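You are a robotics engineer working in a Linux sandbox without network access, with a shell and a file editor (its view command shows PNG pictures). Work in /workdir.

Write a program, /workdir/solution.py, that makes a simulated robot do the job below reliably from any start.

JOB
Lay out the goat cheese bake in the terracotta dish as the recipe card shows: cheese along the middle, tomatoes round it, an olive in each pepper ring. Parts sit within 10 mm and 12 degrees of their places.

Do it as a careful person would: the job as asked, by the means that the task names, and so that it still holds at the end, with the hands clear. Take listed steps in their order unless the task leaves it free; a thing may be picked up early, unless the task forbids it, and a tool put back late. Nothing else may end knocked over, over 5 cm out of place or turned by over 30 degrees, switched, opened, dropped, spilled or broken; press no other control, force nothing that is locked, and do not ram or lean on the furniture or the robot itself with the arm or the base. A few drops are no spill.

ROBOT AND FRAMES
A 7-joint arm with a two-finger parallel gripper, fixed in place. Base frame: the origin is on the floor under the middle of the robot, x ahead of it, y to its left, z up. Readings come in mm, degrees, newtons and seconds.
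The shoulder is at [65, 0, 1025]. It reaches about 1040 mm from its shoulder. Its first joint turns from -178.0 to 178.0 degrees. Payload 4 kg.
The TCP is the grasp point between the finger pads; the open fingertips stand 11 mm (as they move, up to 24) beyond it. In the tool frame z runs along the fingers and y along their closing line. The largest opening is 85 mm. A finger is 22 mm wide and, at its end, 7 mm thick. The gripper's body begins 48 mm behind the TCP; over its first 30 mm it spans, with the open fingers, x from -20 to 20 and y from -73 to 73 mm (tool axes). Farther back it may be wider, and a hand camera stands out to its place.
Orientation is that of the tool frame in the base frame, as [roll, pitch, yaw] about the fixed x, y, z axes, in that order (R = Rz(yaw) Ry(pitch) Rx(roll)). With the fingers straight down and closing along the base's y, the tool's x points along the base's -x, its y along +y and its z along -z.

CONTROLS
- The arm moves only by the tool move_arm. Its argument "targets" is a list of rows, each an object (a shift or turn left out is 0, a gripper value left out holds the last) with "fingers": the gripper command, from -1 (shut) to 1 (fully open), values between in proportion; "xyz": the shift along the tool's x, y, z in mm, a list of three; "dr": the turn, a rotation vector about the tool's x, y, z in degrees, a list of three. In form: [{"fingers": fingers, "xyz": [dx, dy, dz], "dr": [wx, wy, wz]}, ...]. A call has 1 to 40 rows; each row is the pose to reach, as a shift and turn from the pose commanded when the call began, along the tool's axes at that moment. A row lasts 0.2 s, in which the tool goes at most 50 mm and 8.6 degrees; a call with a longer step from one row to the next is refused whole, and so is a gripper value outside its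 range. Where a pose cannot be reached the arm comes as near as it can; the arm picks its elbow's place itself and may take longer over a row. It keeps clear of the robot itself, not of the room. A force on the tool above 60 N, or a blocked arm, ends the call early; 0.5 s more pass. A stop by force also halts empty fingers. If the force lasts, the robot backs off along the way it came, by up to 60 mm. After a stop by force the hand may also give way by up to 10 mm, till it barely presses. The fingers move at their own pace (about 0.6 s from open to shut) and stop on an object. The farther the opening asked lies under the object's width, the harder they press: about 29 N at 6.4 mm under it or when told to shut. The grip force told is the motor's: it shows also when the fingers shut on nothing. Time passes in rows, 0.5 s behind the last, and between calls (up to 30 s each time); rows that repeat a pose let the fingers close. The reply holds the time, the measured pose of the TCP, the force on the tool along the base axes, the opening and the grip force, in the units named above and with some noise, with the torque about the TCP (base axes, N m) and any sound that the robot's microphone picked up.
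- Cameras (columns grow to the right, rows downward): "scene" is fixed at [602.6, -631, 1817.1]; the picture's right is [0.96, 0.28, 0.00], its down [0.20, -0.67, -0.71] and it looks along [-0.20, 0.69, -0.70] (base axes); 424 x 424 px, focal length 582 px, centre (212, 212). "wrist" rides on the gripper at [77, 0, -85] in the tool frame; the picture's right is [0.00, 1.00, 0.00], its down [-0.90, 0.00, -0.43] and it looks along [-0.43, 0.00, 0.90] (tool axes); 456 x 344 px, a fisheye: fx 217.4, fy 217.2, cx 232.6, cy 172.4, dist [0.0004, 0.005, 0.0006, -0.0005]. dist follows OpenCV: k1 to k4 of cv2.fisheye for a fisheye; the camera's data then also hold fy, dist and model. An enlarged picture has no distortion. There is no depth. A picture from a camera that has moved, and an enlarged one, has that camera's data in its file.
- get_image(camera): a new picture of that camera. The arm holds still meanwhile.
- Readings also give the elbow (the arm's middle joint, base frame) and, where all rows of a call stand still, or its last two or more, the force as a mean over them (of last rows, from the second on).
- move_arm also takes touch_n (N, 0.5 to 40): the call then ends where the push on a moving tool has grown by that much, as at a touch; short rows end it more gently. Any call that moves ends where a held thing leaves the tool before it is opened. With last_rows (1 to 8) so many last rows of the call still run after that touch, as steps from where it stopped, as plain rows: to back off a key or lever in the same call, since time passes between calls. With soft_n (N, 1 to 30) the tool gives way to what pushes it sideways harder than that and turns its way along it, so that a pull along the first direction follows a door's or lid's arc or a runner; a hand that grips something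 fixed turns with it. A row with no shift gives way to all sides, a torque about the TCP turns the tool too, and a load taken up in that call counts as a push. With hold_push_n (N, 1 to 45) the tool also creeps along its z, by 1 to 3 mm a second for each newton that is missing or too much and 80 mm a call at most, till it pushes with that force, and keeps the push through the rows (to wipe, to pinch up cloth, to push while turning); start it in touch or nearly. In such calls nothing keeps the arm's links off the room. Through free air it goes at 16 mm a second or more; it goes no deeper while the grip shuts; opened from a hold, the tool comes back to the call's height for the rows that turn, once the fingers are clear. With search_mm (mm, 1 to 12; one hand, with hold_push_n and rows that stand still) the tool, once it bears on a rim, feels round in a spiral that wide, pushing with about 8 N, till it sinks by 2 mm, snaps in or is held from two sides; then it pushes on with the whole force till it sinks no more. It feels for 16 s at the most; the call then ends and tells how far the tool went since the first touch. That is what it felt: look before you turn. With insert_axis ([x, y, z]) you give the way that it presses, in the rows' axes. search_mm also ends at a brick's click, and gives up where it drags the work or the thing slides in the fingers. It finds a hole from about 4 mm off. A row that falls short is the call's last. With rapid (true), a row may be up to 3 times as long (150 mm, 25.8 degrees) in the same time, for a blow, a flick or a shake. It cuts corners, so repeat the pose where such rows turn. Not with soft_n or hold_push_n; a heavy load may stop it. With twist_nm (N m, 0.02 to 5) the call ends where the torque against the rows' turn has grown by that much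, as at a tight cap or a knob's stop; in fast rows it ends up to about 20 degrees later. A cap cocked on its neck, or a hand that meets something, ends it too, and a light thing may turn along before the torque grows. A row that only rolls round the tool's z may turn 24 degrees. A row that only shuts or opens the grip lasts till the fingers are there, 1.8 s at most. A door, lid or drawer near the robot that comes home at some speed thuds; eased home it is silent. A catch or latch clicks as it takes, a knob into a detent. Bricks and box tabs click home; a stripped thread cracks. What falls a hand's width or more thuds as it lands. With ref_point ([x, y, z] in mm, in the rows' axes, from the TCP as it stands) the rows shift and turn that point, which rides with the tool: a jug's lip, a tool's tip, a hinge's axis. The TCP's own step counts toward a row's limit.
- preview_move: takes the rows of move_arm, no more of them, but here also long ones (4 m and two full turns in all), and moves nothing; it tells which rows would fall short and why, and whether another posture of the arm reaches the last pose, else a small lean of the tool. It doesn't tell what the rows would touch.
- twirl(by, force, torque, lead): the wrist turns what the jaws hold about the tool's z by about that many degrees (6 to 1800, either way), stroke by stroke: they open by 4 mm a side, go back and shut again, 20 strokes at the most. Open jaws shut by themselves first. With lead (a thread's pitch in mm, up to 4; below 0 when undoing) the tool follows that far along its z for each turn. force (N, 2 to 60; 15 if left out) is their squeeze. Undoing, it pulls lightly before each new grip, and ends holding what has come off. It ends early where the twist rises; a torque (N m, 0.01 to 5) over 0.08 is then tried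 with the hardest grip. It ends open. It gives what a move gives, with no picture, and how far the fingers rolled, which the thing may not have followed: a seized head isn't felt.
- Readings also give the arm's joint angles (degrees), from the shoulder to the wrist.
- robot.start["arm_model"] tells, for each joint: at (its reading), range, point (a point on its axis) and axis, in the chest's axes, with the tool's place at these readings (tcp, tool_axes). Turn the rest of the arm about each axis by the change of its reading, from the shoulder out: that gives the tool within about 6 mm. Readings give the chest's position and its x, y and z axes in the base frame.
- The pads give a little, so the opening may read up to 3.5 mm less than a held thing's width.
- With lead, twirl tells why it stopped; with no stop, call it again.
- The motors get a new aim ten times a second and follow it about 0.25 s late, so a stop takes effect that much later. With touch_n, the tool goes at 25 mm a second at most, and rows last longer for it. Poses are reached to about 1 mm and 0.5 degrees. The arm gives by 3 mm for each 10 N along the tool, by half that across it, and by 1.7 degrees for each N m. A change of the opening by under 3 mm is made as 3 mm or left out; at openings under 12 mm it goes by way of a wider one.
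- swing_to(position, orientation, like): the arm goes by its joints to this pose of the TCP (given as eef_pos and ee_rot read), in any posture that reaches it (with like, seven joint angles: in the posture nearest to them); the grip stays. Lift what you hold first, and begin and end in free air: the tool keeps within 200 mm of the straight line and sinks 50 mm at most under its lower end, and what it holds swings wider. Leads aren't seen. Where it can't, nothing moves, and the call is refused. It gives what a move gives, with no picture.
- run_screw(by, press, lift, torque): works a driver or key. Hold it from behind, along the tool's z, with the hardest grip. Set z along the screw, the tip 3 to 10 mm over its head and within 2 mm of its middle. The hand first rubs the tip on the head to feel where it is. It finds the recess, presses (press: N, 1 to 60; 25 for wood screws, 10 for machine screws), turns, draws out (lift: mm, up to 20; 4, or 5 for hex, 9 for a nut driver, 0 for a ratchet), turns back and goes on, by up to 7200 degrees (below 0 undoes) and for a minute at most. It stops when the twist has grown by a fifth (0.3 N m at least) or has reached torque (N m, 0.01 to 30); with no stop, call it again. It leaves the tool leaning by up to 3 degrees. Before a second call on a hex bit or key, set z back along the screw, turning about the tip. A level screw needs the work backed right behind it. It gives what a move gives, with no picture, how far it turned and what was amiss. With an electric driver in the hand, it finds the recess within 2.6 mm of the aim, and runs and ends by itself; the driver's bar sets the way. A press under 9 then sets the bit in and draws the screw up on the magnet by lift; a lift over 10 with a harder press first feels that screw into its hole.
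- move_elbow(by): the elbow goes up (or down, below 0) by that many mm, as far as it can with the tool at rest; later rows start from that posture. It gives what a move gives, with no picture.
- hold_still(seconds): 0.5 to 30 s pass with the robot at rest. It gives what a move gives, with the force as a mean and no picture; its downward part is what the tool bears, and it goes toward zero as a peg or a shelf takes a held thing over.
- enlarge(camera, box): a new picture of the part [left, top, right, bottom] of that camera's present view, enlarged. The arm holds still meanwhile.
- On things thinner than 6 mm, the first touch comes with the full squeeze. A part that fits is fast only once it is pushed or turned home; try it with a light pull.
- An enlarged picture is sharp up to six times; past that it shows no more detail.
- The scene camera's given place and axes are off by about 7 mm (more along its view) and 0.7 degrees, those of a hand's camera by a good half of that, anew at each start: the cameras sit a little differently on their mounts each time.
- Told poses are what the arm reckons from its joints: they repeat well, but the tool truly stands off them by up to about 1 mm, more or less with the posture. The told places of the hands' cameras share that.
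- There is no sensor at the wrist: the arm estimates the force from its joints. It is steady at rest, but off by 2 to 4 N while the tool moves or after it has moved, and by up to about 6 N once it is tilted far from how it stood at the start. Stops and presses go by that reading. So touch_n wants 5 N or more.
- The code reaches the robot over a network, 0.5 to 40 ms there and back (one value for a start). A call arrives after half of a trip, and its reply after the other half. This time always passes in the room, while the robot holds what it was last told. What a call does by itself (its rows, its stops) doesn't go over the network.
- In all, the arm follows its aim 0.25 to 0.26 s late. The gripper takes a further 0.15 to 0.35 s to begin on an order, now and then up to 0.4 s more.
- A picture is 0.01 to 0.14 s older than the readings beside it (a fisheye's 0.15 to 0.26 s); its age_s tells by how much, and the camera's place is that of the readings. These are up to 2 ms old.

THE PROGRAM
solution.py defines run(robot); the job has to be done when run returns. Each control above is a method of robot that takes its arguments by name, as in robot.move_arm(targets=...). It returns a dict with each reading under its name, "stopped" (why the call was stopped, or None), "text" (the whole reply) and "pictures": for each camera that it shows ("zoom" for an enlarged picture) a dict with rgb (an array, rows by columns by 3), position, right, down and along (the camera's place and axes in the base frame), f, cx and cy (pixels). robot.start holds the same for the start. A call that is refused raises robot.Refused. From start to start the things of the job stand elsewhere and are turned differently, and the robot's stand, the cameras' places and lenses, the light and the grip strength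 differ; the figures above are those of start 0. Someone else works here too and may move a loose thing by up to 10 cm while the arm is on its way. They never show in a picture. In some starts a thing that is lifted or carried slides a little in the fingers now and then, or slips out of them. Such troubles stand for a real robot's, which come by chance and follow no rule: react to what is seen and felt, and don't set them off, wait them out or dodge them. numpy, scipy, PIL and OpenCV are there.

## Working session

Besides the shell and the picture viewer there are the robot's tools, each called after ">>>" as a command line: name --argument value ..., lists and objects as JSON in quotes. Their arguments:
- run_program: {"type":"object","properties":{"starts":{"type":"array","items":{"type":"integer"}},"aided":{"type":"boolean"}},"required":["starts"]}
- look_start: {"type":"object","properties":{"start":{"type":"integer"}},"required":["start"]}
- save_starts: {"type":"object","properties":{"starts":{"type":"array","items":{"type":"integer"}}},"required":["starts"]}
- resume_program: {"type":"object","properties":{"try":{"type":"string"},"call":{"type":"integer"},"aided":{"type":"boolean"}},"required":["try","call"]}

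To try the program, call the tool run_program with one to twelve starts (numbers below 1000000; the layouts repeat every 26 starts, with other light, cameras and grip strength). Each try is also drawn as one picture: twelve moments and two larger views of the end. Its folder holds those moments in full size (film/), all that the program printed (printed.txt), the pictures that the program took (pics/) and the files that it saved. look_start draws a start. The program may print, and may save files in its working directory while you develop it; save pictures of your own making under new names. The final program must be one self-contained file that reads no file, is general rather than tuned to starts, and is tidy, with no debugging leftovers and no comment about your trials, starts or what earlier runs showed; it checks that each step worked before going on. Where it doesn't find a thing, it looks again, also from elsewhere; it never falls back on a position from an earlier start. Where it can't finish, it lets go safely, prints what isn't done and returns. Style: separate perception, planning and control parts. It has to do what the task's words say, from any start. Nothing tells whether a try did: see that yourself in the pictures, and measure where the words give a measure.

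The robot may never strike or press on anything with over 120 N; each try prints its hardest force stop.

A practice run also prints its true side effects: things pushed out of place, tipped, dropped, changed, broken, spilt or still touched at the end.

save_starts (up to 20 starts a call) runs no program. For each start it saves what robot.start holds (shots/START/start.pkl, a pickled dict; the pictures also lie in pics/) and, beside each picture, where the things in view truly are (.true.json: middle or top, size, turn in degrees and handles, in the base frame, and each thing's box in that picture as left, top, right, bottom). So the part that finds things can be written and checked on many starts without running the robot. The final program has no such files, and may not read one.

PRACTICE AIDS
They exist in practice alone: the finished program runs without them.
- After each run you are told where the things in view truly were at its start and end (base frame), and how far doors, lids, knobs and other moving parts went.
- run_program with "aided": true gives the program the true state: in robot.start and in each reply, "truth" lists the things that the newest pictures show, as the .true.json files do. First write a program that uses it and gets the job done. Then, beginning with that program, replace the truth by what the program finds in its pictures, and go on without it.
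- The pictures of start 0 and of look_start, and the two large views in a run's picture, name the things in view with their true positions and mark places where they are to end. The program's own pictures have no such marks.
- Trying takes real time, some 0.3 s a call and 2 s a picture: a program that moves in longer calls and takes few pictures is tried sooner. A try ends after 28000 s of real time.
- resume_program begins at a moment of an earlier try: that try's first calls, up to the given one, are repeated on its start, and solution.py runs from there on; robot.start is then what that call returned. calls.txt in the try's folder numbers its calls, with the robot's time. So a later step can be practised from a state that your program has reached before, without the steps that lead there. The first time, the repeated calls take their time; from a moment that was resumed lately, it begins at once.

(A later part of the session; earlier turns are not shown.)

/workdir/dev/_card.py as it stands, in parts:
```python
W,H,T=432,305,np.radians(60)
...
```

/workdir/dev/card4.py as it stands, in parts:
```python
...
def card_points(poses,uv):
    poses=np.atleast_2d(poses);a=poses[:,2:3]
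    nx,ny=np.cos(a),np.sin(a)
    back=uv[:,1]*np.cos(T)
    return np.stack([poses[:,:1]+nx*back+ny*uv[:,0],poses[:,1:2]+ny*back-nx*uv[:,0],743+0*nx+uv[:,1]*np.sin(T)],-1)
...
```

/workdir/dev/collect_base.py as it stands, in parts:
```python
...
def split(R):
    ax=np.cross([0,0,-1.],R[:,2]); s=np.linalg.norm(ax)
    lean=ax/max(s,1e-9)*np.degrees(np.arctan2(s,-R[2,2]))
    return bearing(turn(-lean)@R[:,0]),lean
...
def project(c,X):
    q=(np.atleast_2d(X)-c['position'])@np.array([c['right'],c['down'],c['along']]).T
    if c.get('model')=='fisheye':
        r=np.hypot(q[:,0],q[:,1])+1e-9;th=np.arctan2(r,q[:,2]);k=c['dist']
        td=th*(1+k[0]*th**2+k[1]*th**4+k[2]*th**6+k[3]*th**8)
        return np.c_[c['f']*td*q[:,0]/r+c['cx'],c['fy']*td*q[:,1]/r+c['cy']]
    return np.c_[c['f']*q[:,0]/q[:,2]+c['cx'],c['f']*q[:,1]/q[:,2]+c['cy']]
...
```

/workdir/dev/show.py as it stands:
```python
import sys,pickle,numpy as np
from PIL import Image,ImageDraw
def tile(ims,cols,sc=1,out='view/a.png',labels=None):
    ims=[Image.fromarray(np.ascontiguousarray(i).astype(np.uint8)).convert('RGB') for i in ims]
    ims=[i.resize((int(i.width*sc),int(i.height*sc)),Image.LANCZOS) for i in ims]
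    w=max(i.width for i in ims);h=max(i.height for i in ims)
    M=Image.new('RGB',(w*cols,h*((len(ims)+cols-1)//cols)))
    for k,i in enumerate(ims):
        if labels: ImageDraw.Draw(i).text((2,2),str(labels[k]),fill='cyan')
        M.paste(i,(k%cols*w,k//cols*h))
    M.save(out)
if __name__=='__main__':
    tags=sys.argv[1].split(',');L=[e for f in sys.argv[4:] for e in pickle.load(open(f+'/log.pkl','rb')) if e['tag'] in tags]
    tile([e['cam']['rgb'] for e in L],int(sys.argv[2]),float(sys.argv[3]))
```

View /workdir/view/a.png

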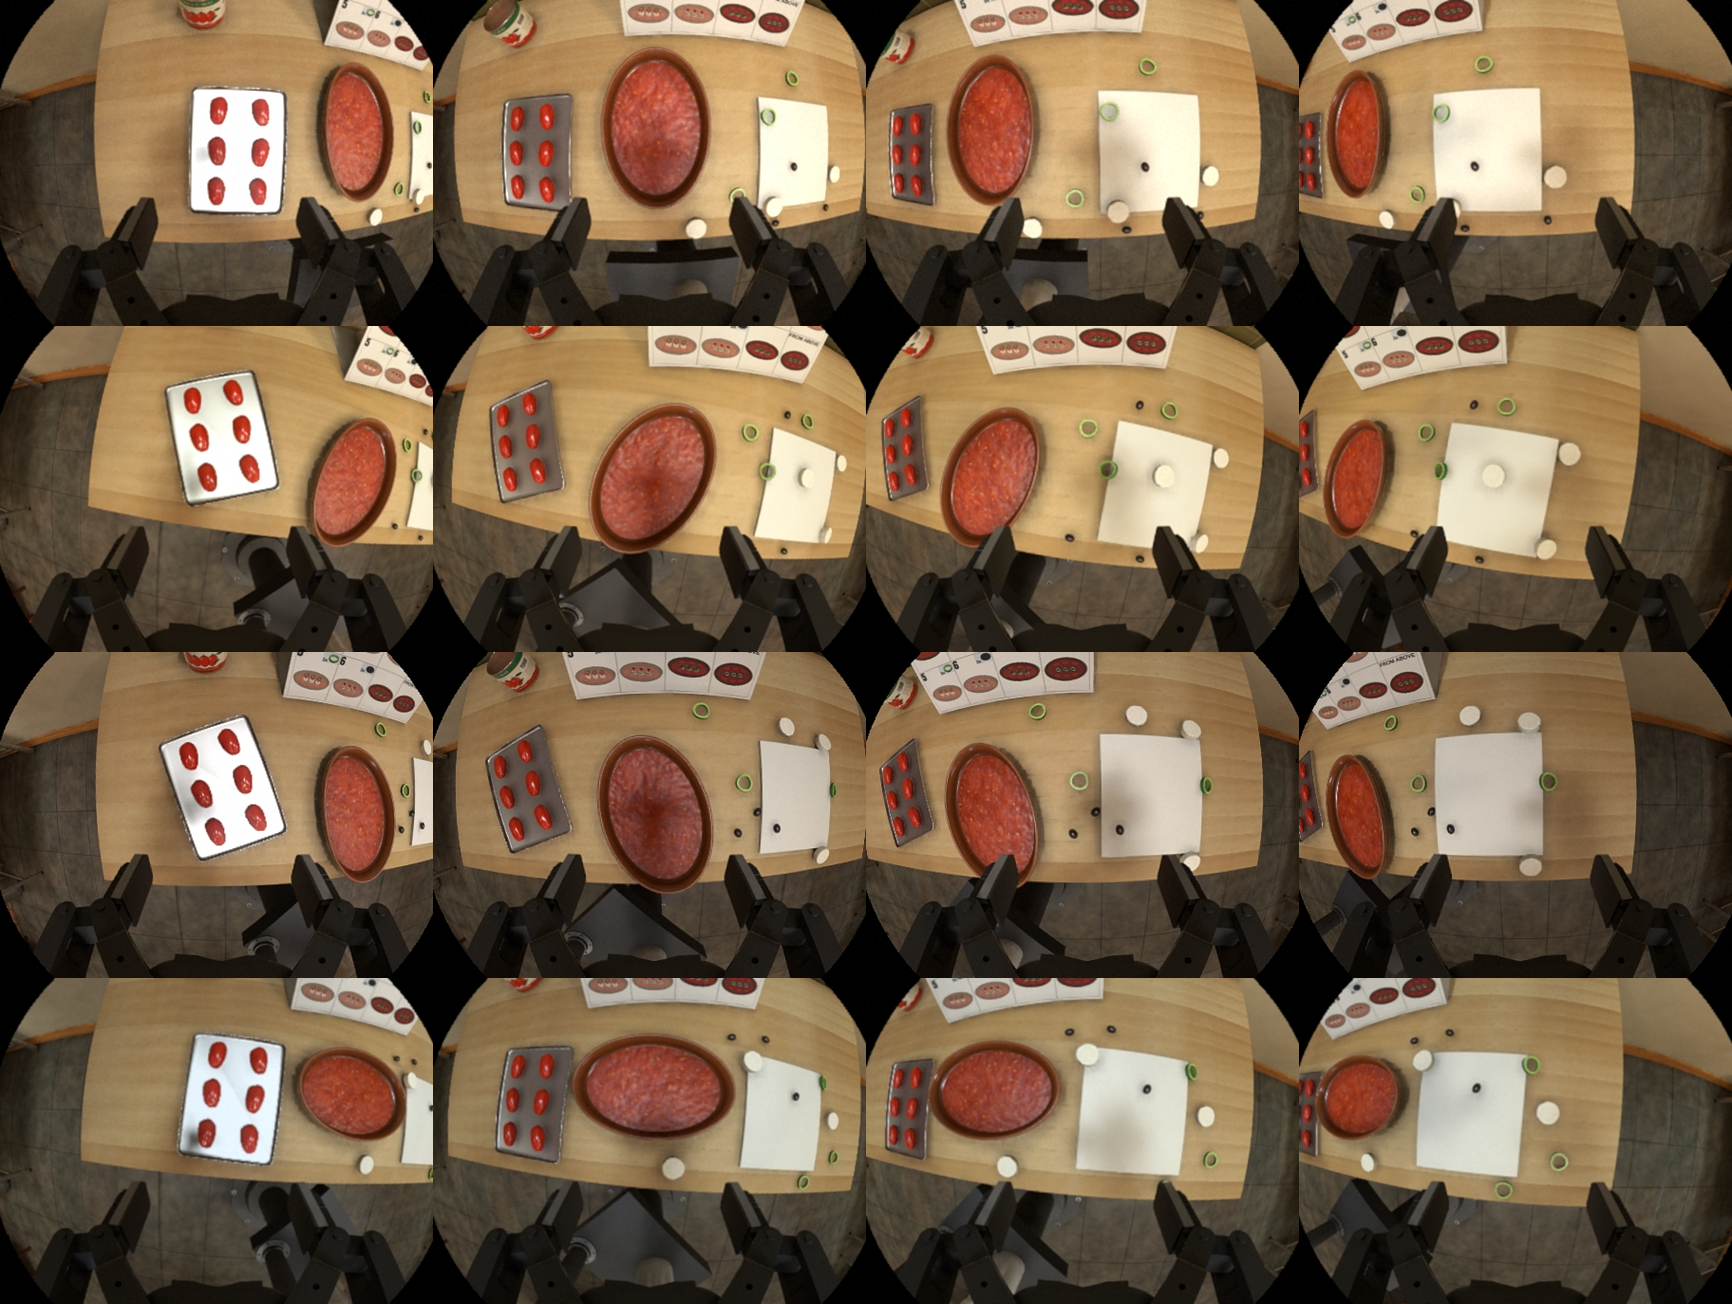

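>>> run_program --starts '[4,5,10,14,17,20,22,25]' --aided true

```text
start 4: the program ran to its end; ended at 72 s after 81 calls; force stops 0; side effects: none; picture: runs/009_start4/film.png
truly, at the start (base frame, mm): terracotta dish middle [375.0, 366.0, 762.0], turned -41.0 degrees; plum tomato middle [70.0, 563.0, 760.0], turned 59.0 degrees; plum tomato middle [145.0, 513.0, 760.0], turned 66.0 degrees; plum tomato middle [117.0, 634.0, 760.0], turned 63.0 degrees; plum tomato middle [192.0, 584.0, 760.0], turned 50.0 degrees; plum tomato middle [164.0, 704.0, 760.0], turned 52.0 degrees; plum tomato middle [239.0, 655.0, 760.0], turned 65.0 degrees; goat cheese round middle [581.0, -60.0, 762.0], turned -108.0 degrees; pepper ring middle [584.0, 82.0, 757.0], turned -71.0 degrees; black olive middle [676.0, -5.0, 748.0], turned 71.0 degrees; goat cheese round middle [386.0, 34.0, 750.0], turned -89.0 degrees; pepper ring middle [671.0, 168.0, 757.0], turned -164.0 degrees; black olive middle [742.0, 180.0, 748.0], turned -42.0 degrees; goat cheese round middle [744.0, 75.0, 758.0], turned 171.0 degrees; pepper ring middle [474.0, 53.0, 757.0], turned 66.0 degrees; black olive middle [531.0, 122.0, 760.0], turned 179.0 degrees
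truly, at the end (base frame, mm): terracotta dish middle [375.0, 366.0, 762.0], turned -41.0 degrees; plum tomato middle [70.0, 563.0, 760.0], turned 59.0 degrees; plum tomato middle [145.0, 513.0, 760.0], turned 66.0 degrees; plum tomato middle [117.0, 634.0, 760.0], turned 63.0 degrees; plum tomato middle [192.0, 584.0, 760.0], turned 50.0 degrees; plum tomato middle [164.0, 704.0, 760.0], turned 52.0 degrees; plum tomato middle [239.0, 655.0, 760.0], turned 65.0 degrees; goat cheese round middle [581.0, -60.0, 762.0], turned -108.0 degrees; pepper ring middle [584.0, 82.0, 757.0], turned -71.0 degrees; black olive middle [676.0, -5.0, 748.0], turned 71.0 degrees; goat cheese round middle [386.0, 34.0, 750.0], turned -89.0 degrees; pepper ring middle [671.0, 168.0, 757.0], turned -164.0 degrees; black olive middle [742.0, 180.0, 748.0], turned -42.0 degrees; goat cheese round middle [744.0, 75.0, 758.0], turned 171.0 degrees; pepper ring middle [474.0, 53.0, 757.0], turned 66.0 degrees; black olive middle [531.0, 122.0, 760.0], turned 179.0 degrees

start 5: the program ran to its end; ended at 69 s after 80 calls; force stops 0; side effects: none; picture: runs/009_start5/film.png
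truly, at the start (base frame, mm): terracotta dish middle [317.0, 329.0, 762.0], turned 149.0 degrees; plum tomato middle [48.0, 630.0, 760.0], turned 41.0 degrees; plum tomato middle [104.0, 559.0, 760.0], turned 48.0 degrees; plum tomato middle [115.0, 682.0, 760.0], turned 45.0 degrees; plum tomato middle [170.0, 612.0, 760.0], turned 32.0 degrees; plum tomato middle [181.0, 735.0, 760.0], turned 33.0 degrees; plum tomato middle [237.0, 664.0, 760.0], turned 47.0 degrees; goat cheese round middle [670.0, -44.0, 750.0], turned -177.0 degrees; pepper ring middle [777.0, 152.0, 745.0], turned 94.0 degrees; black olive middle [651.0, 225.0, 748.0], turned 89.0 degrees; goat cheese round middle [531.0, -82.0, 756.0], turned -160.0 degrees; pepper ring middle [428.0, 20.0, 745.0], turned 95.0 degrees; black olive middle [580.0, 76.0, 760.0], turned -23.0 degrees; goat cheese round middle [510.0, 92.0, 762.0], turned -180.0 degrees; pepper ring middle [651.0, 325.0, 745.0], turned 117.0 degrees; black olive middle [547.0, 38.0, 760.0], turned -27.0 degrees
truly, at the end (base frame, mm): terracotta dish middle [317.0, 329.0, 762.0], turned 149.0 degrees; plum tomato middle [48.0, 630.0, 760.0], turned 41.0 degrees; plum tomato middle [104.0, 559.0, 760.0], turned 48.0 degrees; plum tomato middle [115.0, 682.0, 760.0], turned 45.0 degrees; plum tomato middle [170.0, 612.0, 760.0], turned 32.0 degrees; plum tomato middle [181.0, 735.0, 760.0], turned 33.0 degrees; plum tomato middle [237.0, 664.0, 760.0], turned 47.0 degrees; goat cheese round middle [670.0, -44.0, 750.0], turned -177.0 degrees; pepper ring middle [777.0, 152.0, 745.0], turned 94.0 degrees; black olive middle [651.0, 225.0, 748.0], turned 89.0 degrees; goat cheese round middle [531.0, -82.0, 756.0], turned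 -160.0 degrees; pepper ring middle [428.0, 20.0, 745.0], turned 95.0 degrees; black olive middle [580.0, 76.0, 760.0], turned -23.0 degrees; goat cheese round middle [510.0, 92.0, 762.0], turned -180.0 degrees; pepper ring middle [651.0, 325.0, 745.0], turned 117.0 degrees; black olive middle [547.0, 38.0, 760.0], turned -27.0 degrees

start 10: the program ran to its end; ended at 70 s after 80 calls; force stops 0; side effects: none; picture: runs/009_start10/film.png
truly, at the start (base frame, mm): terracotta dish middle [407.0, 503.0, 762.0], turned -49.0 degrees; plum tomato middle [32.0, 616.0, 760.0], turned 49.0 degrees; plum tomato middle [97.0, 553.0, 760.0], turned 56.0 degrees; plum tomato middle [91.0, 677.0, 760.0], turned 53.0 degrees; plum tomato middle [156.0, 615.0, 760.0], turned 40.0 degrees; plum tomato middle [150.0, 738.0, 760.0], turned 41.0 degrees; plum tomato middle [215.0, 676.0, 760.0], turned 55.0 degrees; goat cheese round middle [252.0, 393.0, 750.0], turned 62.0 degrees; pepper ring middle [726.0, 64.0, 745.0], turned -99.0 degrees; black olive middle [467.0, 127.0, 748.0], turned 71.0 degrees; goat cheese round middle [753.0, 303.0, 750.0], turned 128.0 degrees; pepper ring middle [618.0, 258.0, 757.0], turned 10.0 degrees; black olive middle [747.0, 127.0, 748.0], turned -110.0 degrees; goat cheese round middle [537.0, 279.0, 762.0], turned -59.0 degrees; pepper ring middle [557.0, 56.0, 757.0], turned -46.0 degrees; black olive middle [681.0, 177.0, 760.0], turned -98.0 degrees
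truly, at the end (base frame, mm): terracotta dish middle [407.0, 503.0, 762.0], turned -49.0 degrees; plum tomato middle [32.0, 616.0, 760.0], turned 49.0 degrees; plum tomato middle [97.0, 553.0, 760.0], turned 56.0 degrees; plum tomato middle [91.0, 677.0, 760.0], turned 53.0 degrees; plum tomato middle [156.0, 615.0, 760.0], turned 40.0 degrees; plum tomato middle [150.0, 738.0, 760.0], turned 41.0 degrees; plum tomato middle [215.0, 676.0, 760.0], turned 55.0 degrees; goat cheese round middle [252.0, 393.0, 750.0], turned 62.0 degrees; pepper ring middle [726.0, 64.0, 745.0], turned -99.0 degrees; black olive middle [467.0, 127.0, 748.0], turned 71.0 degrees; goat cheese round middle [753.0, 303.0, 750.0], turned 128.0 degrees; pepper ring middle [618.0, 258.0, 757.0], turned 10.0 degrees; black olive middle [747.0, 127.0, 748.0], turned -110.0 degrees; goat cheese round middle [537.0, 279.0, 762.0], turned -59.0 degrees; pepper ring middle [557.0, 56.0, 757.0], turned -46.0 degrees; black olive middle [681.0, 177.0, 760.0], turned -98.0 degrees

start 14: the program ran to its end; ended at 72 s after 82 calls; force stops 0; side effects: none; picture: runs/009_start14/film.png
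truly, at the start (base frame, mm): terracotta dish middle [496.0, 82.0, 762.0], turned -89.0 degrees; plum tomato middle [363.0, 489.0, 760.0], turned 5.0 degrees; plum tomato middle [366.0, 399.0, 760.0], turned 12.0 degrees; plum tomato middle [447.0, 492.0, 760.0], turned 9.0 degrees; plum tomato middle [451.0, 402.0, 760.0], turned -4.0 degrees; plum tomato middle [532.0, 496.0, 760.0], turned -2.0 degrees; plum tomato middle [536.0, 406.0, 760.0], turned 11.0 degrees; goat cheese round middle [300.0, 38.0, 750.0], turned 136.0 degrees; pepper ring middle [294.0, -155.0, 751.0], turned 28.0 degrees; black olive middle [296.0, -316.0, 748.0], turned 26.0 degrees; goat cheese round middle [556.0, -382.0, 750.0], turned -95.0 degrees; pepper ring middle [440.0, -286.0, 757.0], turned 171.0 degrees; black olive middle [425.0, -172.0, 760.0], turned 133.0 degrees; goat cheese round middle [564.0, -188.0, 762.0], turned -132.0 degrees; pepper ring middle [481.0, -407.0, 745.0], turned 98.0 degrees; black olive middle [322.0, -363.0, 748.0], turned -175.0 degrees
truly, at the end (base frame, mm): terracotta dish middle [496.0, 82.0, 762.0], turned -89.0 degrees; plum tomato middle [451.0, 402.0, 760.0], turned -4.0 degrees; plum tomato middle [532.0, 496.0, 760.0], turned -2.0 degrees; plum tomato middle [536.0, 406.0, 760.0], turned 11.0 degrees; goat cheese round middle [300.0, 38.0, 750.0], turned 136.0 degrees; pepper ring middle [294.0, -155.0, 751.0], turned 28.0 degrees; black olive middle [296.0, -316.0, 748.0], turned 26.0 degrees; goat cheese round middle [556.0, -382.0, 750.0], turned -95.0 degrees; pepper ring middle [440.0, -286.0, 757.0], turned 171.0 degrees; black olive middle [425.0, -172.0, 760.0], turned 133.0 degrees; goat cheese round middle [564.0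, -188.0, 762.0], turned -132.0 degrees; pepper ring middle [481.0, -407.0, 745.0], turned 98.0 degrees; black olive middle [322.0, -363.0, 748.0], turned -175.0 degrees; prep board middle [446.0, -229.0, 746.0], turned -90.0 degrees

start 17: the program ran to its end; ended at 67 s after 79 calls; force stops 0; side effects: none; picture: runs/009_start17/film.png
truly, at the start (base frame, mm): terracotta dish middle [309.0, 413.0, 762.0], turned -46.0 degrees; plum tomato middle [-16.0, 611.0, 760.0], turned 49.0 degrees; plum tomato middle [49.0, 548.0, 760.0], turned 55.0 degrees; plum tomato middle [44.0, 672.0, 760.0], turned 52.0 degrees; plum tomato middle [108.0, 609.0, 760.0], turned 39.0 degrees; plum tomato middle [103.0, 733.0, 760.0], turned 41.0 degrees; plum tomato middle [167.0, 670.0, 760.0], turned 55.0 degrees; goat cheese round middle [518.0, -55.0, 756.0], turned -35.0 degrees; pepper ring middle [317.0, 178.0, 745.0], turned 112.0 degrees; black olive middle [570.0, -21.0, 748.0], turned -36.0 degrees; goat cheese round middle [569.0, 149.0, 762.0], turned 139.0 degrees; pepper ring middle [416.0, 22.0, 745.0], turned 14.0 degrees; black olive middle [539.0, 75.0, 760.0], turned 161.0 degrees; goat cheese round middle [226.0, 253.0, 750.0], turned 7.0 degrees; pepper ring middle [672.0, 1.0, 745.0], turned -123.0 degrees; black olive middle [583.0, 335.0, 748.0], turned -1.0 degrees
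truly, at the end (base frame, mm): terracotta dish middle [309.0, 413.0, 762.0], turned -46.0 degrees; plum tomato middle [-16.0, 611.0, 760.0], turned 49.0 degrees; plum tomato middle [49.0, 548.0, 760.0], turned 55.0 degrees; plum tomato middle [44.0, 672.0, 760.0], turned 52.0 degrees; plum tomato middle [108.0, 609.0, 760.0], turned 39.0 degrees; plum tomato middle [103.0, 733.0, 760.0], turned 41.0 degrees; plum tomato middle [167.0, 670.0, 760.0], turned 55.0 degrees; goat cheese round middle [518.0, -55.0, 756.0], turned -35.0 degrees; pepper ring middle [317.0, 178.0, 745.0], turned 112.0 degrees; black olive middle [570.0, -21.0, 748.0], turned -36.0 degrees; goat cheese round middle [569.0, 149.0, 762.0], turned 139.0 degrees; pepper ring middle [416.0, 22.0, 745.0], turned 14.0 degrees; black olive middle [539.0, 75.0, 760.0], turned 161.0 degrees; goat cheese round middle [226.0, 253.0, 750.0], turned 7.0 degrees; pepper ring middle [672.0, 1.0, 745.0], turned -123.0 degrees; black olive middle [583.0, 335.0, 748.0], turned -1.0 degrees

start 20: the program ran to its end; ended at 69 s after 80 calls; force stops 0; side effects: none; picture: runs/009_start20/film.png
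truly, at the start (base frame, mm): terracotta dish middle [447.0, 507.0, 762.0], turned -49.0 degrees; plum tomato middle [81.0, 641.0, 760.0], turned 51.0 degrees; plum tomato middle [147.0, 580.0, 760.0], turned 57.0 degrees; plum tomato middle [138.0, 704.0, 760.0], turned 54.0 degrees; plum tomato middle [204.0, 643.0, 760.0], turned 41.0 degrees; plum tomato middle [195.0, 767.0, 760.0], turned 43.0 degrees; plum tomato middle [262.0, 706.0, 760.0], turned 57.0 degrees; goat cheese round middle [349.0, 351.0, 750.0], turned -164.0 degrees; pepper ring middle [515.0, 170.0, 753.0], turned -105.0 degrees; black olive middle [666.0, 76.0, 748.0], turned -149.0 degrees; goat cheese round middle [696.0, 196.0, 762.0], turned -23.0 degrees; pepper ring middle [565.0, 87.0, 745.0], turned 101.0 degrees; black olive middle [704.0, 419.0, 748.0], turned -18.0 degrees; goat cheese round middle [431.0, 262.0, 750.0], turned 164.0 degrees; pepper ring middle [583.0, 227.0, 757.0], turned -31.0 degrees; black olive middle [669.0, 269.0, 760.0], turned -159.0 degrees
truly, at the end (base frame, mm): terracotta dish middle [447.0, 507.0, 762.0], turned -49.0 degrees; plum tomato middle [81.0, 641.0, 760.0], turned 51.0 degrees; plum tomato middle [147.0, 580.0, 760.0], turned 57.0 degrees; plum tomato middle [138.0, 704.0, 760.0], turned 54.0 degrees; plum tomato middle [204.0, 643.0, 760.0], turned 41.0 degrees; plum tomato middle [195.0, 767.0, 760.0], turned 43.0 degrees; plum tomato middle [262.0, 706.0, 760.0], turned 57.0 degrees; goat cheese round middle [349.0, 351.0, 750.0], turned -164.0 degrees; pepper ring middle [515.0, 170.0, 753.0], turned -105.0 degrees; black olive middle [666.0, 76.0, 748.0], turned -149.0 degrees; goat cheese round middle [696.0, 196.0, 762.0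], turned -23.0 degrees; pepper ring middle [565.0, 87.0, 745.0], turned 101.0 degrees; goat cheese round middle [431.0, 262.0, 750.0], turned 164.0 degrees; pepper ring middle [583.0, 227.0, 757.0], turned -31.0 degrees; black olive middle [669.0, 269.0, 760.0], turned -159.0 degrees; prep board middle [644.0, 247.0, 746.0], turned -45.0 degrees

start 22: the program ran to its end; ended at 66 s after 80 calls; force stops 0; side effects: none; picture: runs/009_start22/film.png
truly, at the start (base frame, mm): terracotta dish middle [342.0, 258.0, 762.0], turned 133.0 degrees; plum tomato middle [107.0, 548.0, 760.0], turned 43.0 degrees; plum tomato middle [165.0, 479.0, 760.0], turned 50.0 degrees; plum tomato middle [172.0, 603.0, 760.0], turned 47.0 degrees; plum tomato middle [230.0, 534.0, 760.0], turned 34.0 degrees; plum tomato middle [237.0, 658.0, 760.0], turned 35.0 degrees; plum tomato middle [295.0, 589.0, 760.0], turned 49.0 degrees; goat cheese round middle [587.0, 125.0, 762.0], turned 114.0 degrees; pepper ring middle [622.0, -146.0, 745.0], turned -134.0 degrees; black olive middle [532.0, -26.0, 760.0], turned -74.0 degrees; goat cheese round middle [713.0, -71.0, 750.0], turned 27.0 degrees; pepper ring middle [667.0, 302.0, 745.0], turned -62.0 degrees; black olive middle [529.0, -109.0, 748.0], turned -4.0 degrees; goat cheese round middle [603.0, 6.0, 762.0], turned 95.0 degrees; pepper ring middle [537.0, 321.0, 745.0], turned -133.0 degrees; black olive middle [750.0, 106.0, 760.0], turned 15.0 degrees
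truly, at the end (base frame, mm): terracotta dish middle [342.0, 258.0, 762.0], turned 133.0 degrees; plum tomato middle [107.0, 548.0, 760.0], turned 43.0 degrees; plum tomato middle [165.0, 479.0, 760.0], turned 50.0 degrees; plum tomato middle [172.0, 603.0, 760.0], turned 47.0 degrees; plum tomato middle [230.0, 534.0, 760.0], turned 34.0 degrees; plum tomato middle [237.0, 658.0, 760.0], turned 35.0 degrees; plum tomato middle [295.0, 589.0, 760.0], turned 49.0 degrees; goat cheese round middle [587.0, 125.0, 762.0], turned 114.0 degrees; pepper ring middle [622.0, -146.0, 745.0], turned -134.0 degrees; black olive middle [532.0, -26.0, 760.0], turned -74.0 degrees; goat cheese round middle [713.0, -71.0, 750.0], turned 27.0 degrees; pepper ring middle [667.0, 302.0, 745.0], turned -62.0 degrees; black olive middle [529.0, -109.0, 748.0], turned -4.0 degrees; goat cheese round middle [603.0, 6.0, 762.0], turned 95.0 degrees; pepper ring middle [537.0, 321.0, 745.0], turned -133.0 degrees; black olive middle [750.0, 106.0, 760.0], turned 15.0 degrees

start 25: the program ran to its end; ended at 72 s after 80 calls; force stops 0; side effects: none; picture: runs/009_start25/film.png
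truly, at the start (base frame, mm): terracotta dish middle [358.0, 360.0, 762.0], turned -128.0 degrees; plum tomato middle [79.0, 522.0, 760.0], turned 55.0 degrees; plum tomato middle [150.0, 467.0, 760.0], turned 62.0 degrees; plum tomato middle [131.0, 590.0, 760.0], turned 59.0 degrees; plum tomato middle [202.0, 535.0, 760.0], turned 46.0 degrees; plum tomato middle [183.0, 657.0, 760.0], turned 48.0 degrees; plum tomato middle [254.0, 602.0, 760.0], turned 61.0 degrees; goat cheese round middle [441.0, -5.0, 750.0], turned -11.0 degrees; pepper ring middle [532.0, -51.0, 755.0], turned -80.0 degrees; black olive middle [655.0, -106.0, 748.0], turned -52.0 degrees; goat cheese round middle [373.0, 57.0, 750.0], turned 173.0 degrees; pepper ring middle [547.0, 96.0, 757.0], turned -37.0 degrees; black olive middle [793.0, 143.0, 748.0], turned 42.0 degrees; goat cheese round middle [785.0, 5.0, 750.0], turned 103.0 degrees; pepper ring middle [651.0, 209.0, 757.0], turned 92.0 degrees; black olive middle [522.0, 175.0, 748.0], turned 63.0 degrees
truly, at the end (base frame, mm): terracotta dish middle [358.0, 360.0, 762.0], turned -128.0 degrees; plum tomato middle [79.0, 522.0, 760.0], turned 55.0 degrees; plum tomato middle [150.0, 467.0, 760.0], turned 62.0 degrees; plum tomato middle [131.0, 590.0, 760.0], turned 59.0 degrees; plum tomato middle [202.0, 535.0, 760.0], turned 46.0 degrees; plum tomato middle [183.0, 657.0, 760.0], turned 48.0 degrees; plum tomato middle [254.0, 602.0, 760.0], turned 61.0 degrees; goat cheese round middle [441.0, -5.0, 750.0], turned -11.0 degrees; pepper ring middle [532.0, -51.0, 755.0], turned -80.0 degrees; black olive middle [655.0, -106.0, 748.0], turned -52.0 degrees; goat cheese round middle [373.0, 57.0, 750.0], turned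 173.0 degrees; pepper ring middle [547.0, 96.0, 757.0], turned -37.0 degrees; black olive middle [793.0, 143.0, 748.0], turned 42.0 degrees; goat cheese round middle [785.0, 5.0, 750.0], turned 103.0 degrees; pepper ring middle [651.0, 209.0, 757.0], turned 92.0 degrees; black olive middle [522.0, 175.0, 748.0], turned 63.0 degrees
```

```bash
cd /workdir; cat > dev/data.py <<'E'
import pickle,glob,numpy as np
def logs(pats=('runs/008_*','runs/009_*')):
    return {f.split('/')[1].split('start')[1]:pickle.load(open(f,'rb')) for p in pats for f in sorted(glob.glob(p+'/log.pkl'))}
E
cat > dev/card5.py <<'E'
import sys;sys.path.insert(0,'dev')
from card4 import *
from data import *
from show import tile
out=[]
for s,L in logs().items():
    e=[e for e in L if e['tag']=='card'][-1]
    U,V=np.meshgrid(np.arange(95,225,.35),np.arange(110,15,-.35))
    p=project(e['cam'],card_points(e['card'],np.c_[U.ravel(),V.ravel()])[0]).astype(np.float32).reshape(*U.shape,2)
    out.append(np.clip(cv2.remap(e['cam']['rgb'],p[...,0],p[...,1],cv2.INTER_CUBIC)*1.3,0,255))
tile(out,4,out='view/b.png')
ims=[e['cam']['rgb'] for s,L in logs().items() for e in L if e['tag']=='A' and 'cheese' in e['thing']['name']]
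tile(ims,9,.45)
E
python3 dev/card5.py
```

```text
(no output)
```

View /workdir/view/b.png

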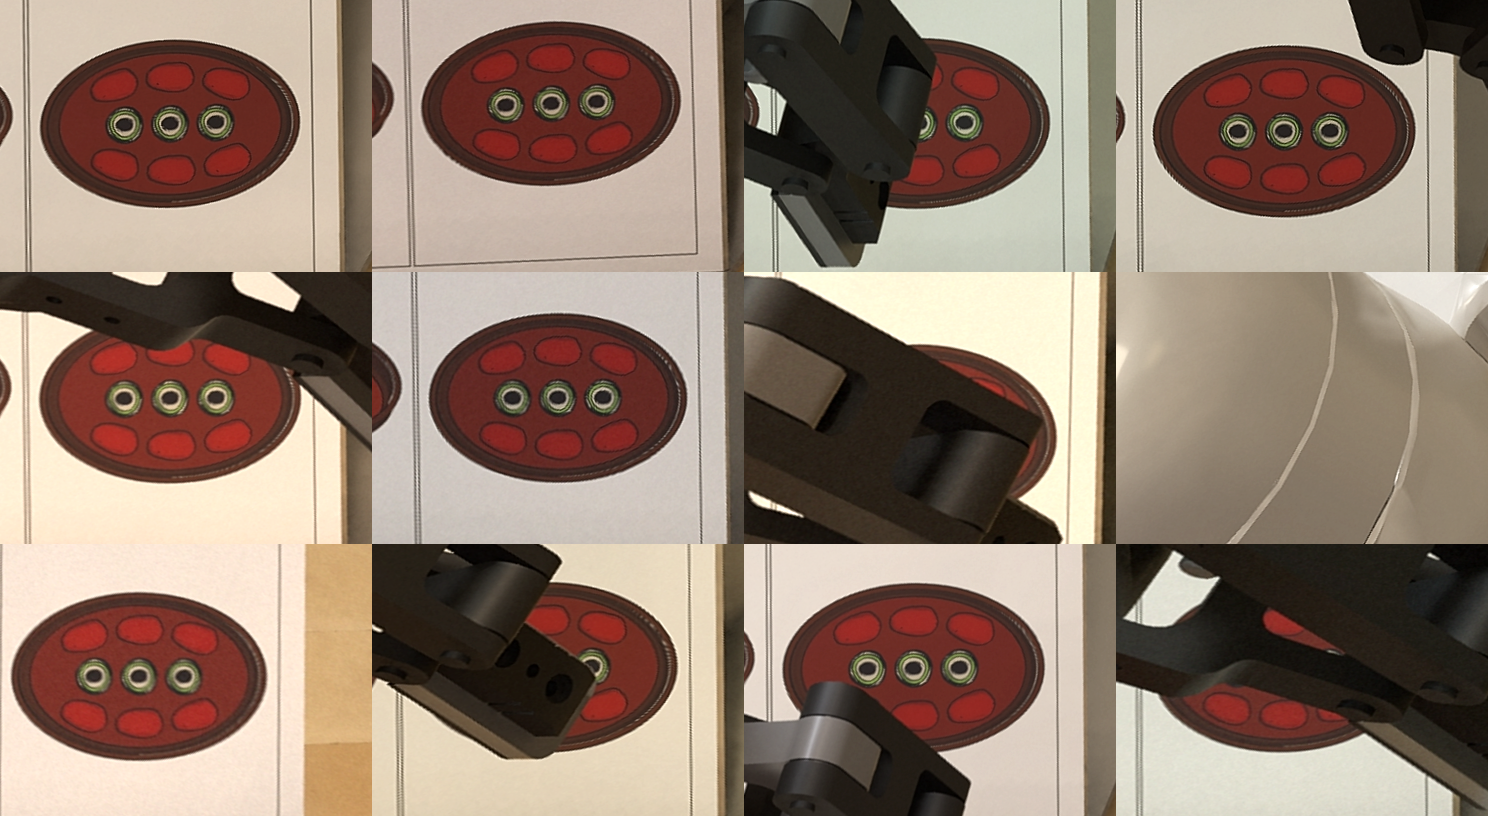

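View /workdir/view/a.png

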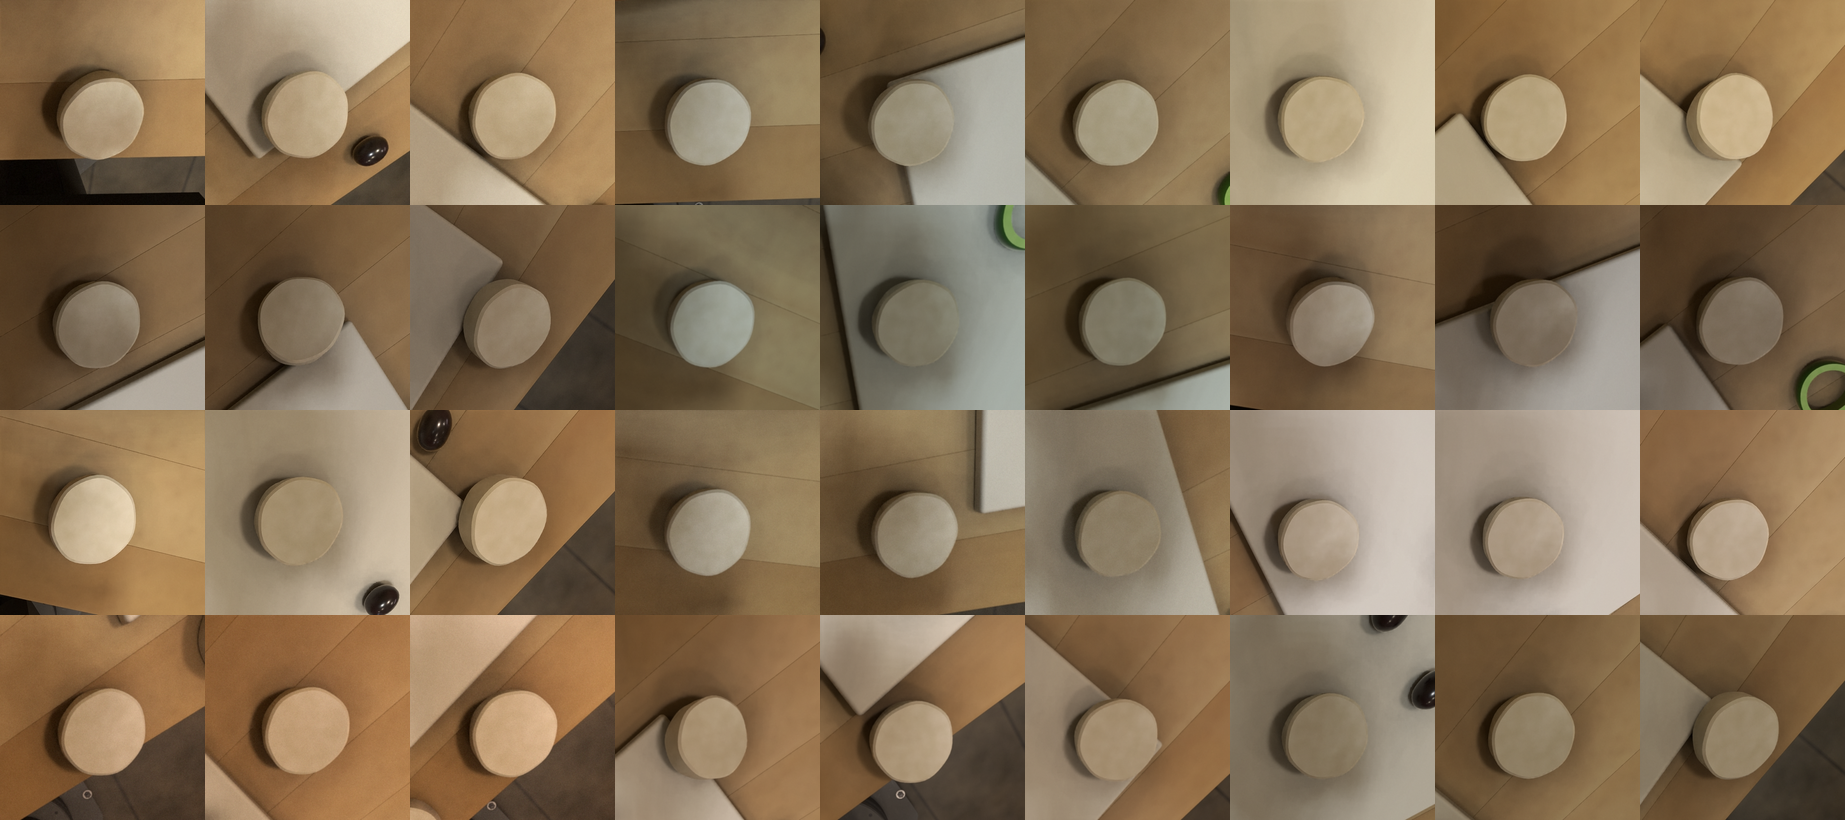

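```bash
cd /workdir; cat > dev/cal0.py <<'E'
import sys;sys.path.insert(0,'dev')
import numpy as np,cv2,pickle
from data import *
from lib import project
from scipy.optimize import least_squares
from scipy.spatial.transform import Rotation as Rot
from scipy import ndimage as ni
def fixed(c,x):
    A=np.array([c['right'],c['down'],c['along']]).T;B=A@Rot.from_rotvec(x[3:6],degrees=True).as_matrix()
    return dict(c,position=c['position']+A@x[:3],right=B[:,0],down=B[:,1],along=B[:,2])
th=np.radians(np.arange(0,360,4.))
def rim(d,a=170.5,b=109,z=781,grow=0):
    p=np.c_[(a+grow)*np.cos(th),(b+grow)*np.sin(th)];c,s=np.cos(np.radians(d[2])),np.sin(np.radians(d[2]))
    return np.c_[p@[[c,s],[-s,c]]+d[:2],z+0*th]
def samp(im,p): return ni.map_coordinates(im,[p[...,1],p[...,0]],order=1,mode='nearest')
if __name__=='__main__':
  out={}
  for s,L in logs().items():
    E=[e for e in L if e['tag']=='dishz'];t=E[0]['truth'][0];d0=np.r_[t['centre'][:2],t['yaw']]
    F=[]
    for e in E:
        g=np.log(cv2.GaussianBlur(e['cam']['rgb'].astype(np.float32),(0,0),.8)+6);F.append(g[...,0]-g[...,1])
    x=np.r_[np.zeros(6),d0,170.5,109]
    for span in (10,5,3):
        obs=[]
        for e,f in zip(E,F):
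            c=fixed(e['cam'],x);p=project(c,rim(x[6:9],*x[9:]));tn=np.roll(p,-1,0)-np.roll(p,1,0);n=np.c_[tn[:,1],-tn[:,0]];n/=np.linalg.norm(n,axis=1)[:,None];n*=np.sign(((p-p.mean(0))*n).sum(1))[:,None]
            o=np.arange(-span,span+.1,.25);q=p[:,None]+n[:,None]*o[:,None];g=samp(f,q-n[:,None]*1.5)-samp(f,q+n[:,None]*1.5);k=g.argmax(1);ok=(g.max(1)>.15)&(p>4).all(1)&(p<451).all(1)
            obs.append((q[np.arange(len(q)),k],n,ok))
        def res(x): return np.concatenate([((project(fixed(e['cam'],x),rim(x[6:9],*x[9:]))-q)*n).sum(1)[ok] for e,(q,n,ok) in zip(E,obs)]+[x[:3]/10,x[3:6]/1])
        r=least_squares(res,x,loss='soft_l1',f_scale=.5);x=r.x
    print(s,x[:6].round(2),(x[6:9]-d0).round(2),x[9:].round(1),np.median(abs(r.fun)).round(2),E[0]['cam']['f']);out[s]=x[:6]
  pickle.dump(out,open('dev/cal.pkl','wb'))
  for nm in ('wood','cheese','olive','ring','tomato','sauce','rim','board'):
    rows=[]
    for s,L in logs().items():
        w=np.median(np.concatenate([np.log(e['cam']['rgb'][40:190,60:400].reshape(-1,3)+6.) for e in L if e['tag']=='survey'])@np.array([[1,0],[-1,1],[0,-1]]),0)
        v=[]
        for e in L:
            c=fixed(e['cam'],out[s]);g=np.log(e['cam']['rgb']+6.)
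            if e['tag']=='near' and nm in e['thing']['name']:
                X=np.array(e['thing']['centre'])+([17.5,0,5] if nm=='ring' else [0,0,8]);p=project(c,X)[0].round().astype(int);v.append(np.median(g[p[1]-1:p[1]+2,p[0]-1:p[0]+2].reshape(-1,3),0))
            if e['tag']=='dish' and nm in('sauce','rim','wood'):
                t=e['truth'][0];P=project(c,rim(np.r_[t['centre'][:2],t['yaw']],grow={'sauce':-70,'rim':-5,'wood':25}[nm],z=780 if nm=='rim' else 745)).round().astype(int).clip(0,343);v+=list(g[P[:,1],P[:,0]])
            if e['tag']=='near' and nm=='board' and e['thing']['centre'][2] in(760,762) and 'tomato' not in e['thing']['name']:
                P=project(c,rim(np.r_[e['thing']['centre'][:2],0],32,32,752)).round().astype(int);u=g[P[:,1],P[:,0]];v.append(u[np.argsort(u[:,0]-u[:,2])[10]])
        if v: v=np.array(v);rows.append(np.c_[v[:,0]-v[:,1]-w[0],v[:,1]-v[:,2]-w[1],v[:,1]])
        if nm=='wood': print('w',w.round(2),end=' ')
    print('\n',nm,np.percentile(np.concatenate(rows),[2,15,50,85,98],axis=0).T.round(2).tolist(),end='')
E
python3 dev/cal0.py
```

```text
12 [-4.14 -0.95 14.91  0.56  0.55 -1.51] [-0.4  -0.21  0.75] [160.3 102.2] 0.33 287.7
18 [ 6.43 -5.06 10.02  0.14 -0.96 -0.06] [-2.49  1.32 -0.12] [164.3 103.4] 0.58 287.7
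19 [-0.37 -3.92 12.33  0.04  1.11 -1.61] [0.86 1.14 1.76] [161.4 102.6] 0.44 289.3
9 [-5.71 -1.4  26.38  1.25 -0.7   3.18] [ 1.41  1.67 -3.26] [156.8  99.7] 0.44 289.3
10 [-0.3  -0.4   7.6   0.35 -0.04 -1.11] [-0.83  0.07  0.89] [163.8 104.7] 0.27 289.3
14 [-3.44 -2.7   7.36 -0.12  0.38 -0.43] [ 0.47 -0.14 -0.08] [163.8 104.6] 0.23 289.3
17 [ 2.37  1.52 12.4   0.08 -0.19  0.  ] [ 0.29 -1.32  0.38] [164.1 104.9] 0.29 289.3
20 [ 2.61 -3.22  6.96  0.38 -0.27  0.1 ] [ 0.71  0.96 -0.52] [163.6 104.5] 0.25 289.3
22 [ 9.27 -7.35 11.73  0.13 -0.08 -4.32] [-0.72  0.84  4.42] [158.3 100.8] 0.45 289.3
25 [-4.99 -1.79 14.64  0.13  0.22 -1.32] [ 0.53 -0.59  0.78] [159.9 101.8] 0.35 289.3
4 [-0.76 -6.66  0.87 -0.24 -0.29  0.15] [-2.76  1.51 -0.25] [164.9 103.7] 0.52 289.3
5 [-2.43 -3.13  6.98 -0.11 -0.05  0.01] [ 0.26  0.12 -0.16] [163.7 104.8] 0.24 287.7
w [0.23 0.37] w [0.16 0.3 ] w [0.21 0.4 ] w [0.21 0.33] w [0.13 0.31] w [0.2  0.29] w [0.24 0.4 ] w [0.18 0.3 ] w [0.21 0.29] w [0.31 0.41] w [0.24 0.34] w [0.21 0.36] 
 wood [[-0.07, -0.04, -0.01, 0.07, 0.58], [-0.18, -0.04, 0.0, 0.08, 0.5], [3.61, 4.42, 4.93, 5.11, 5.24]]
 cheese [[-0.15, -0.13, -0.1, -0.1, -0.08], [-0.23, -0.18, -0.16, -0.14, -0.11], [4.93, 5.02, 5.21, 5.31, 5.36]]
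 olive [[-0.17, -0.15, -0.11, -0.0, 0.1], [-0.31, -0.29, -0.25, -0.15, -0.03], [3.59, 3.82, 4.31, 4.51, 4.98]]
 ring [[-0.43, -0.3, -0.27, -0.24, 0.03], [0.01, 0.04, 0.11, 0.17, 0.45], [4.39, 4.79, 5.05, 5.25, 5.29]]
 tomato [[0.06, 0.18, 0.46, 0.8, 0.91], [-0.33, -0.3, -0.27, -0.11, -0.03], [3.92, 4.1, 4.49, 5.03, 5.21]]
 sauce [[0.21, 0.32, 0.45, 0.63, 0.78], [-0.29, -0.24, -0.16, -0.03, 0.18], [3.71, 4.01, 4.37, 4.64, 4.88]]
 rim [[-0.04, 0.08, 0.2, 0.42, 0.59], [-0.18, -0.11, -0.01, 0.19, 0.52], [3.56, 3.97, 4.45, 4.79, 5.02]]
 board [[-0.18, -0.15, -0.14, -0.12, -0.12], [-0.25, -0.24, -0.23, -0.2, -0.17], [4.95, 5.1, 5.21, 5.32, 5.44]]
```

```bash
cd /workdir; cat > dev/rimv.py <<'E'
import sys;sys.path.insert(0,'dev')
from cal0 import *
import cal0
from show import tile
cal0.th=np.radians(np.arange(0,360,.8))
out=[]
for s,L in list(logs().items())[:6]:
    for e in [e for e in L if e['tag']=='dishz'][1::2]:
        t=e['truth'][0];d0=np.r_[t['centre'][:2],t['yaw']]
        p=np.array([project(e['cam'],rim(d0,grow=g)) for g in np.arange(18,-28,-.4)]).astype(np.float32)
        im=cv2.remap(e['cam']['rgb'],p[...,0],p[...,1],cv2.INTER_LINEAR);g=np.log(cv2.GaussianBlur(im.astype(np.float32),(0,0),1)+6)
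        out+=[im*1.0,np.dstack([np.clip((g[...,0]-g[...,1])*300,0,255)]*3),np.dstack([np.clip((g[...,1]-3.2)*110,0,255)]*3)]
tile(out,3,1)
E
python3 dev/rimv.py
```

```text
(no output)
```

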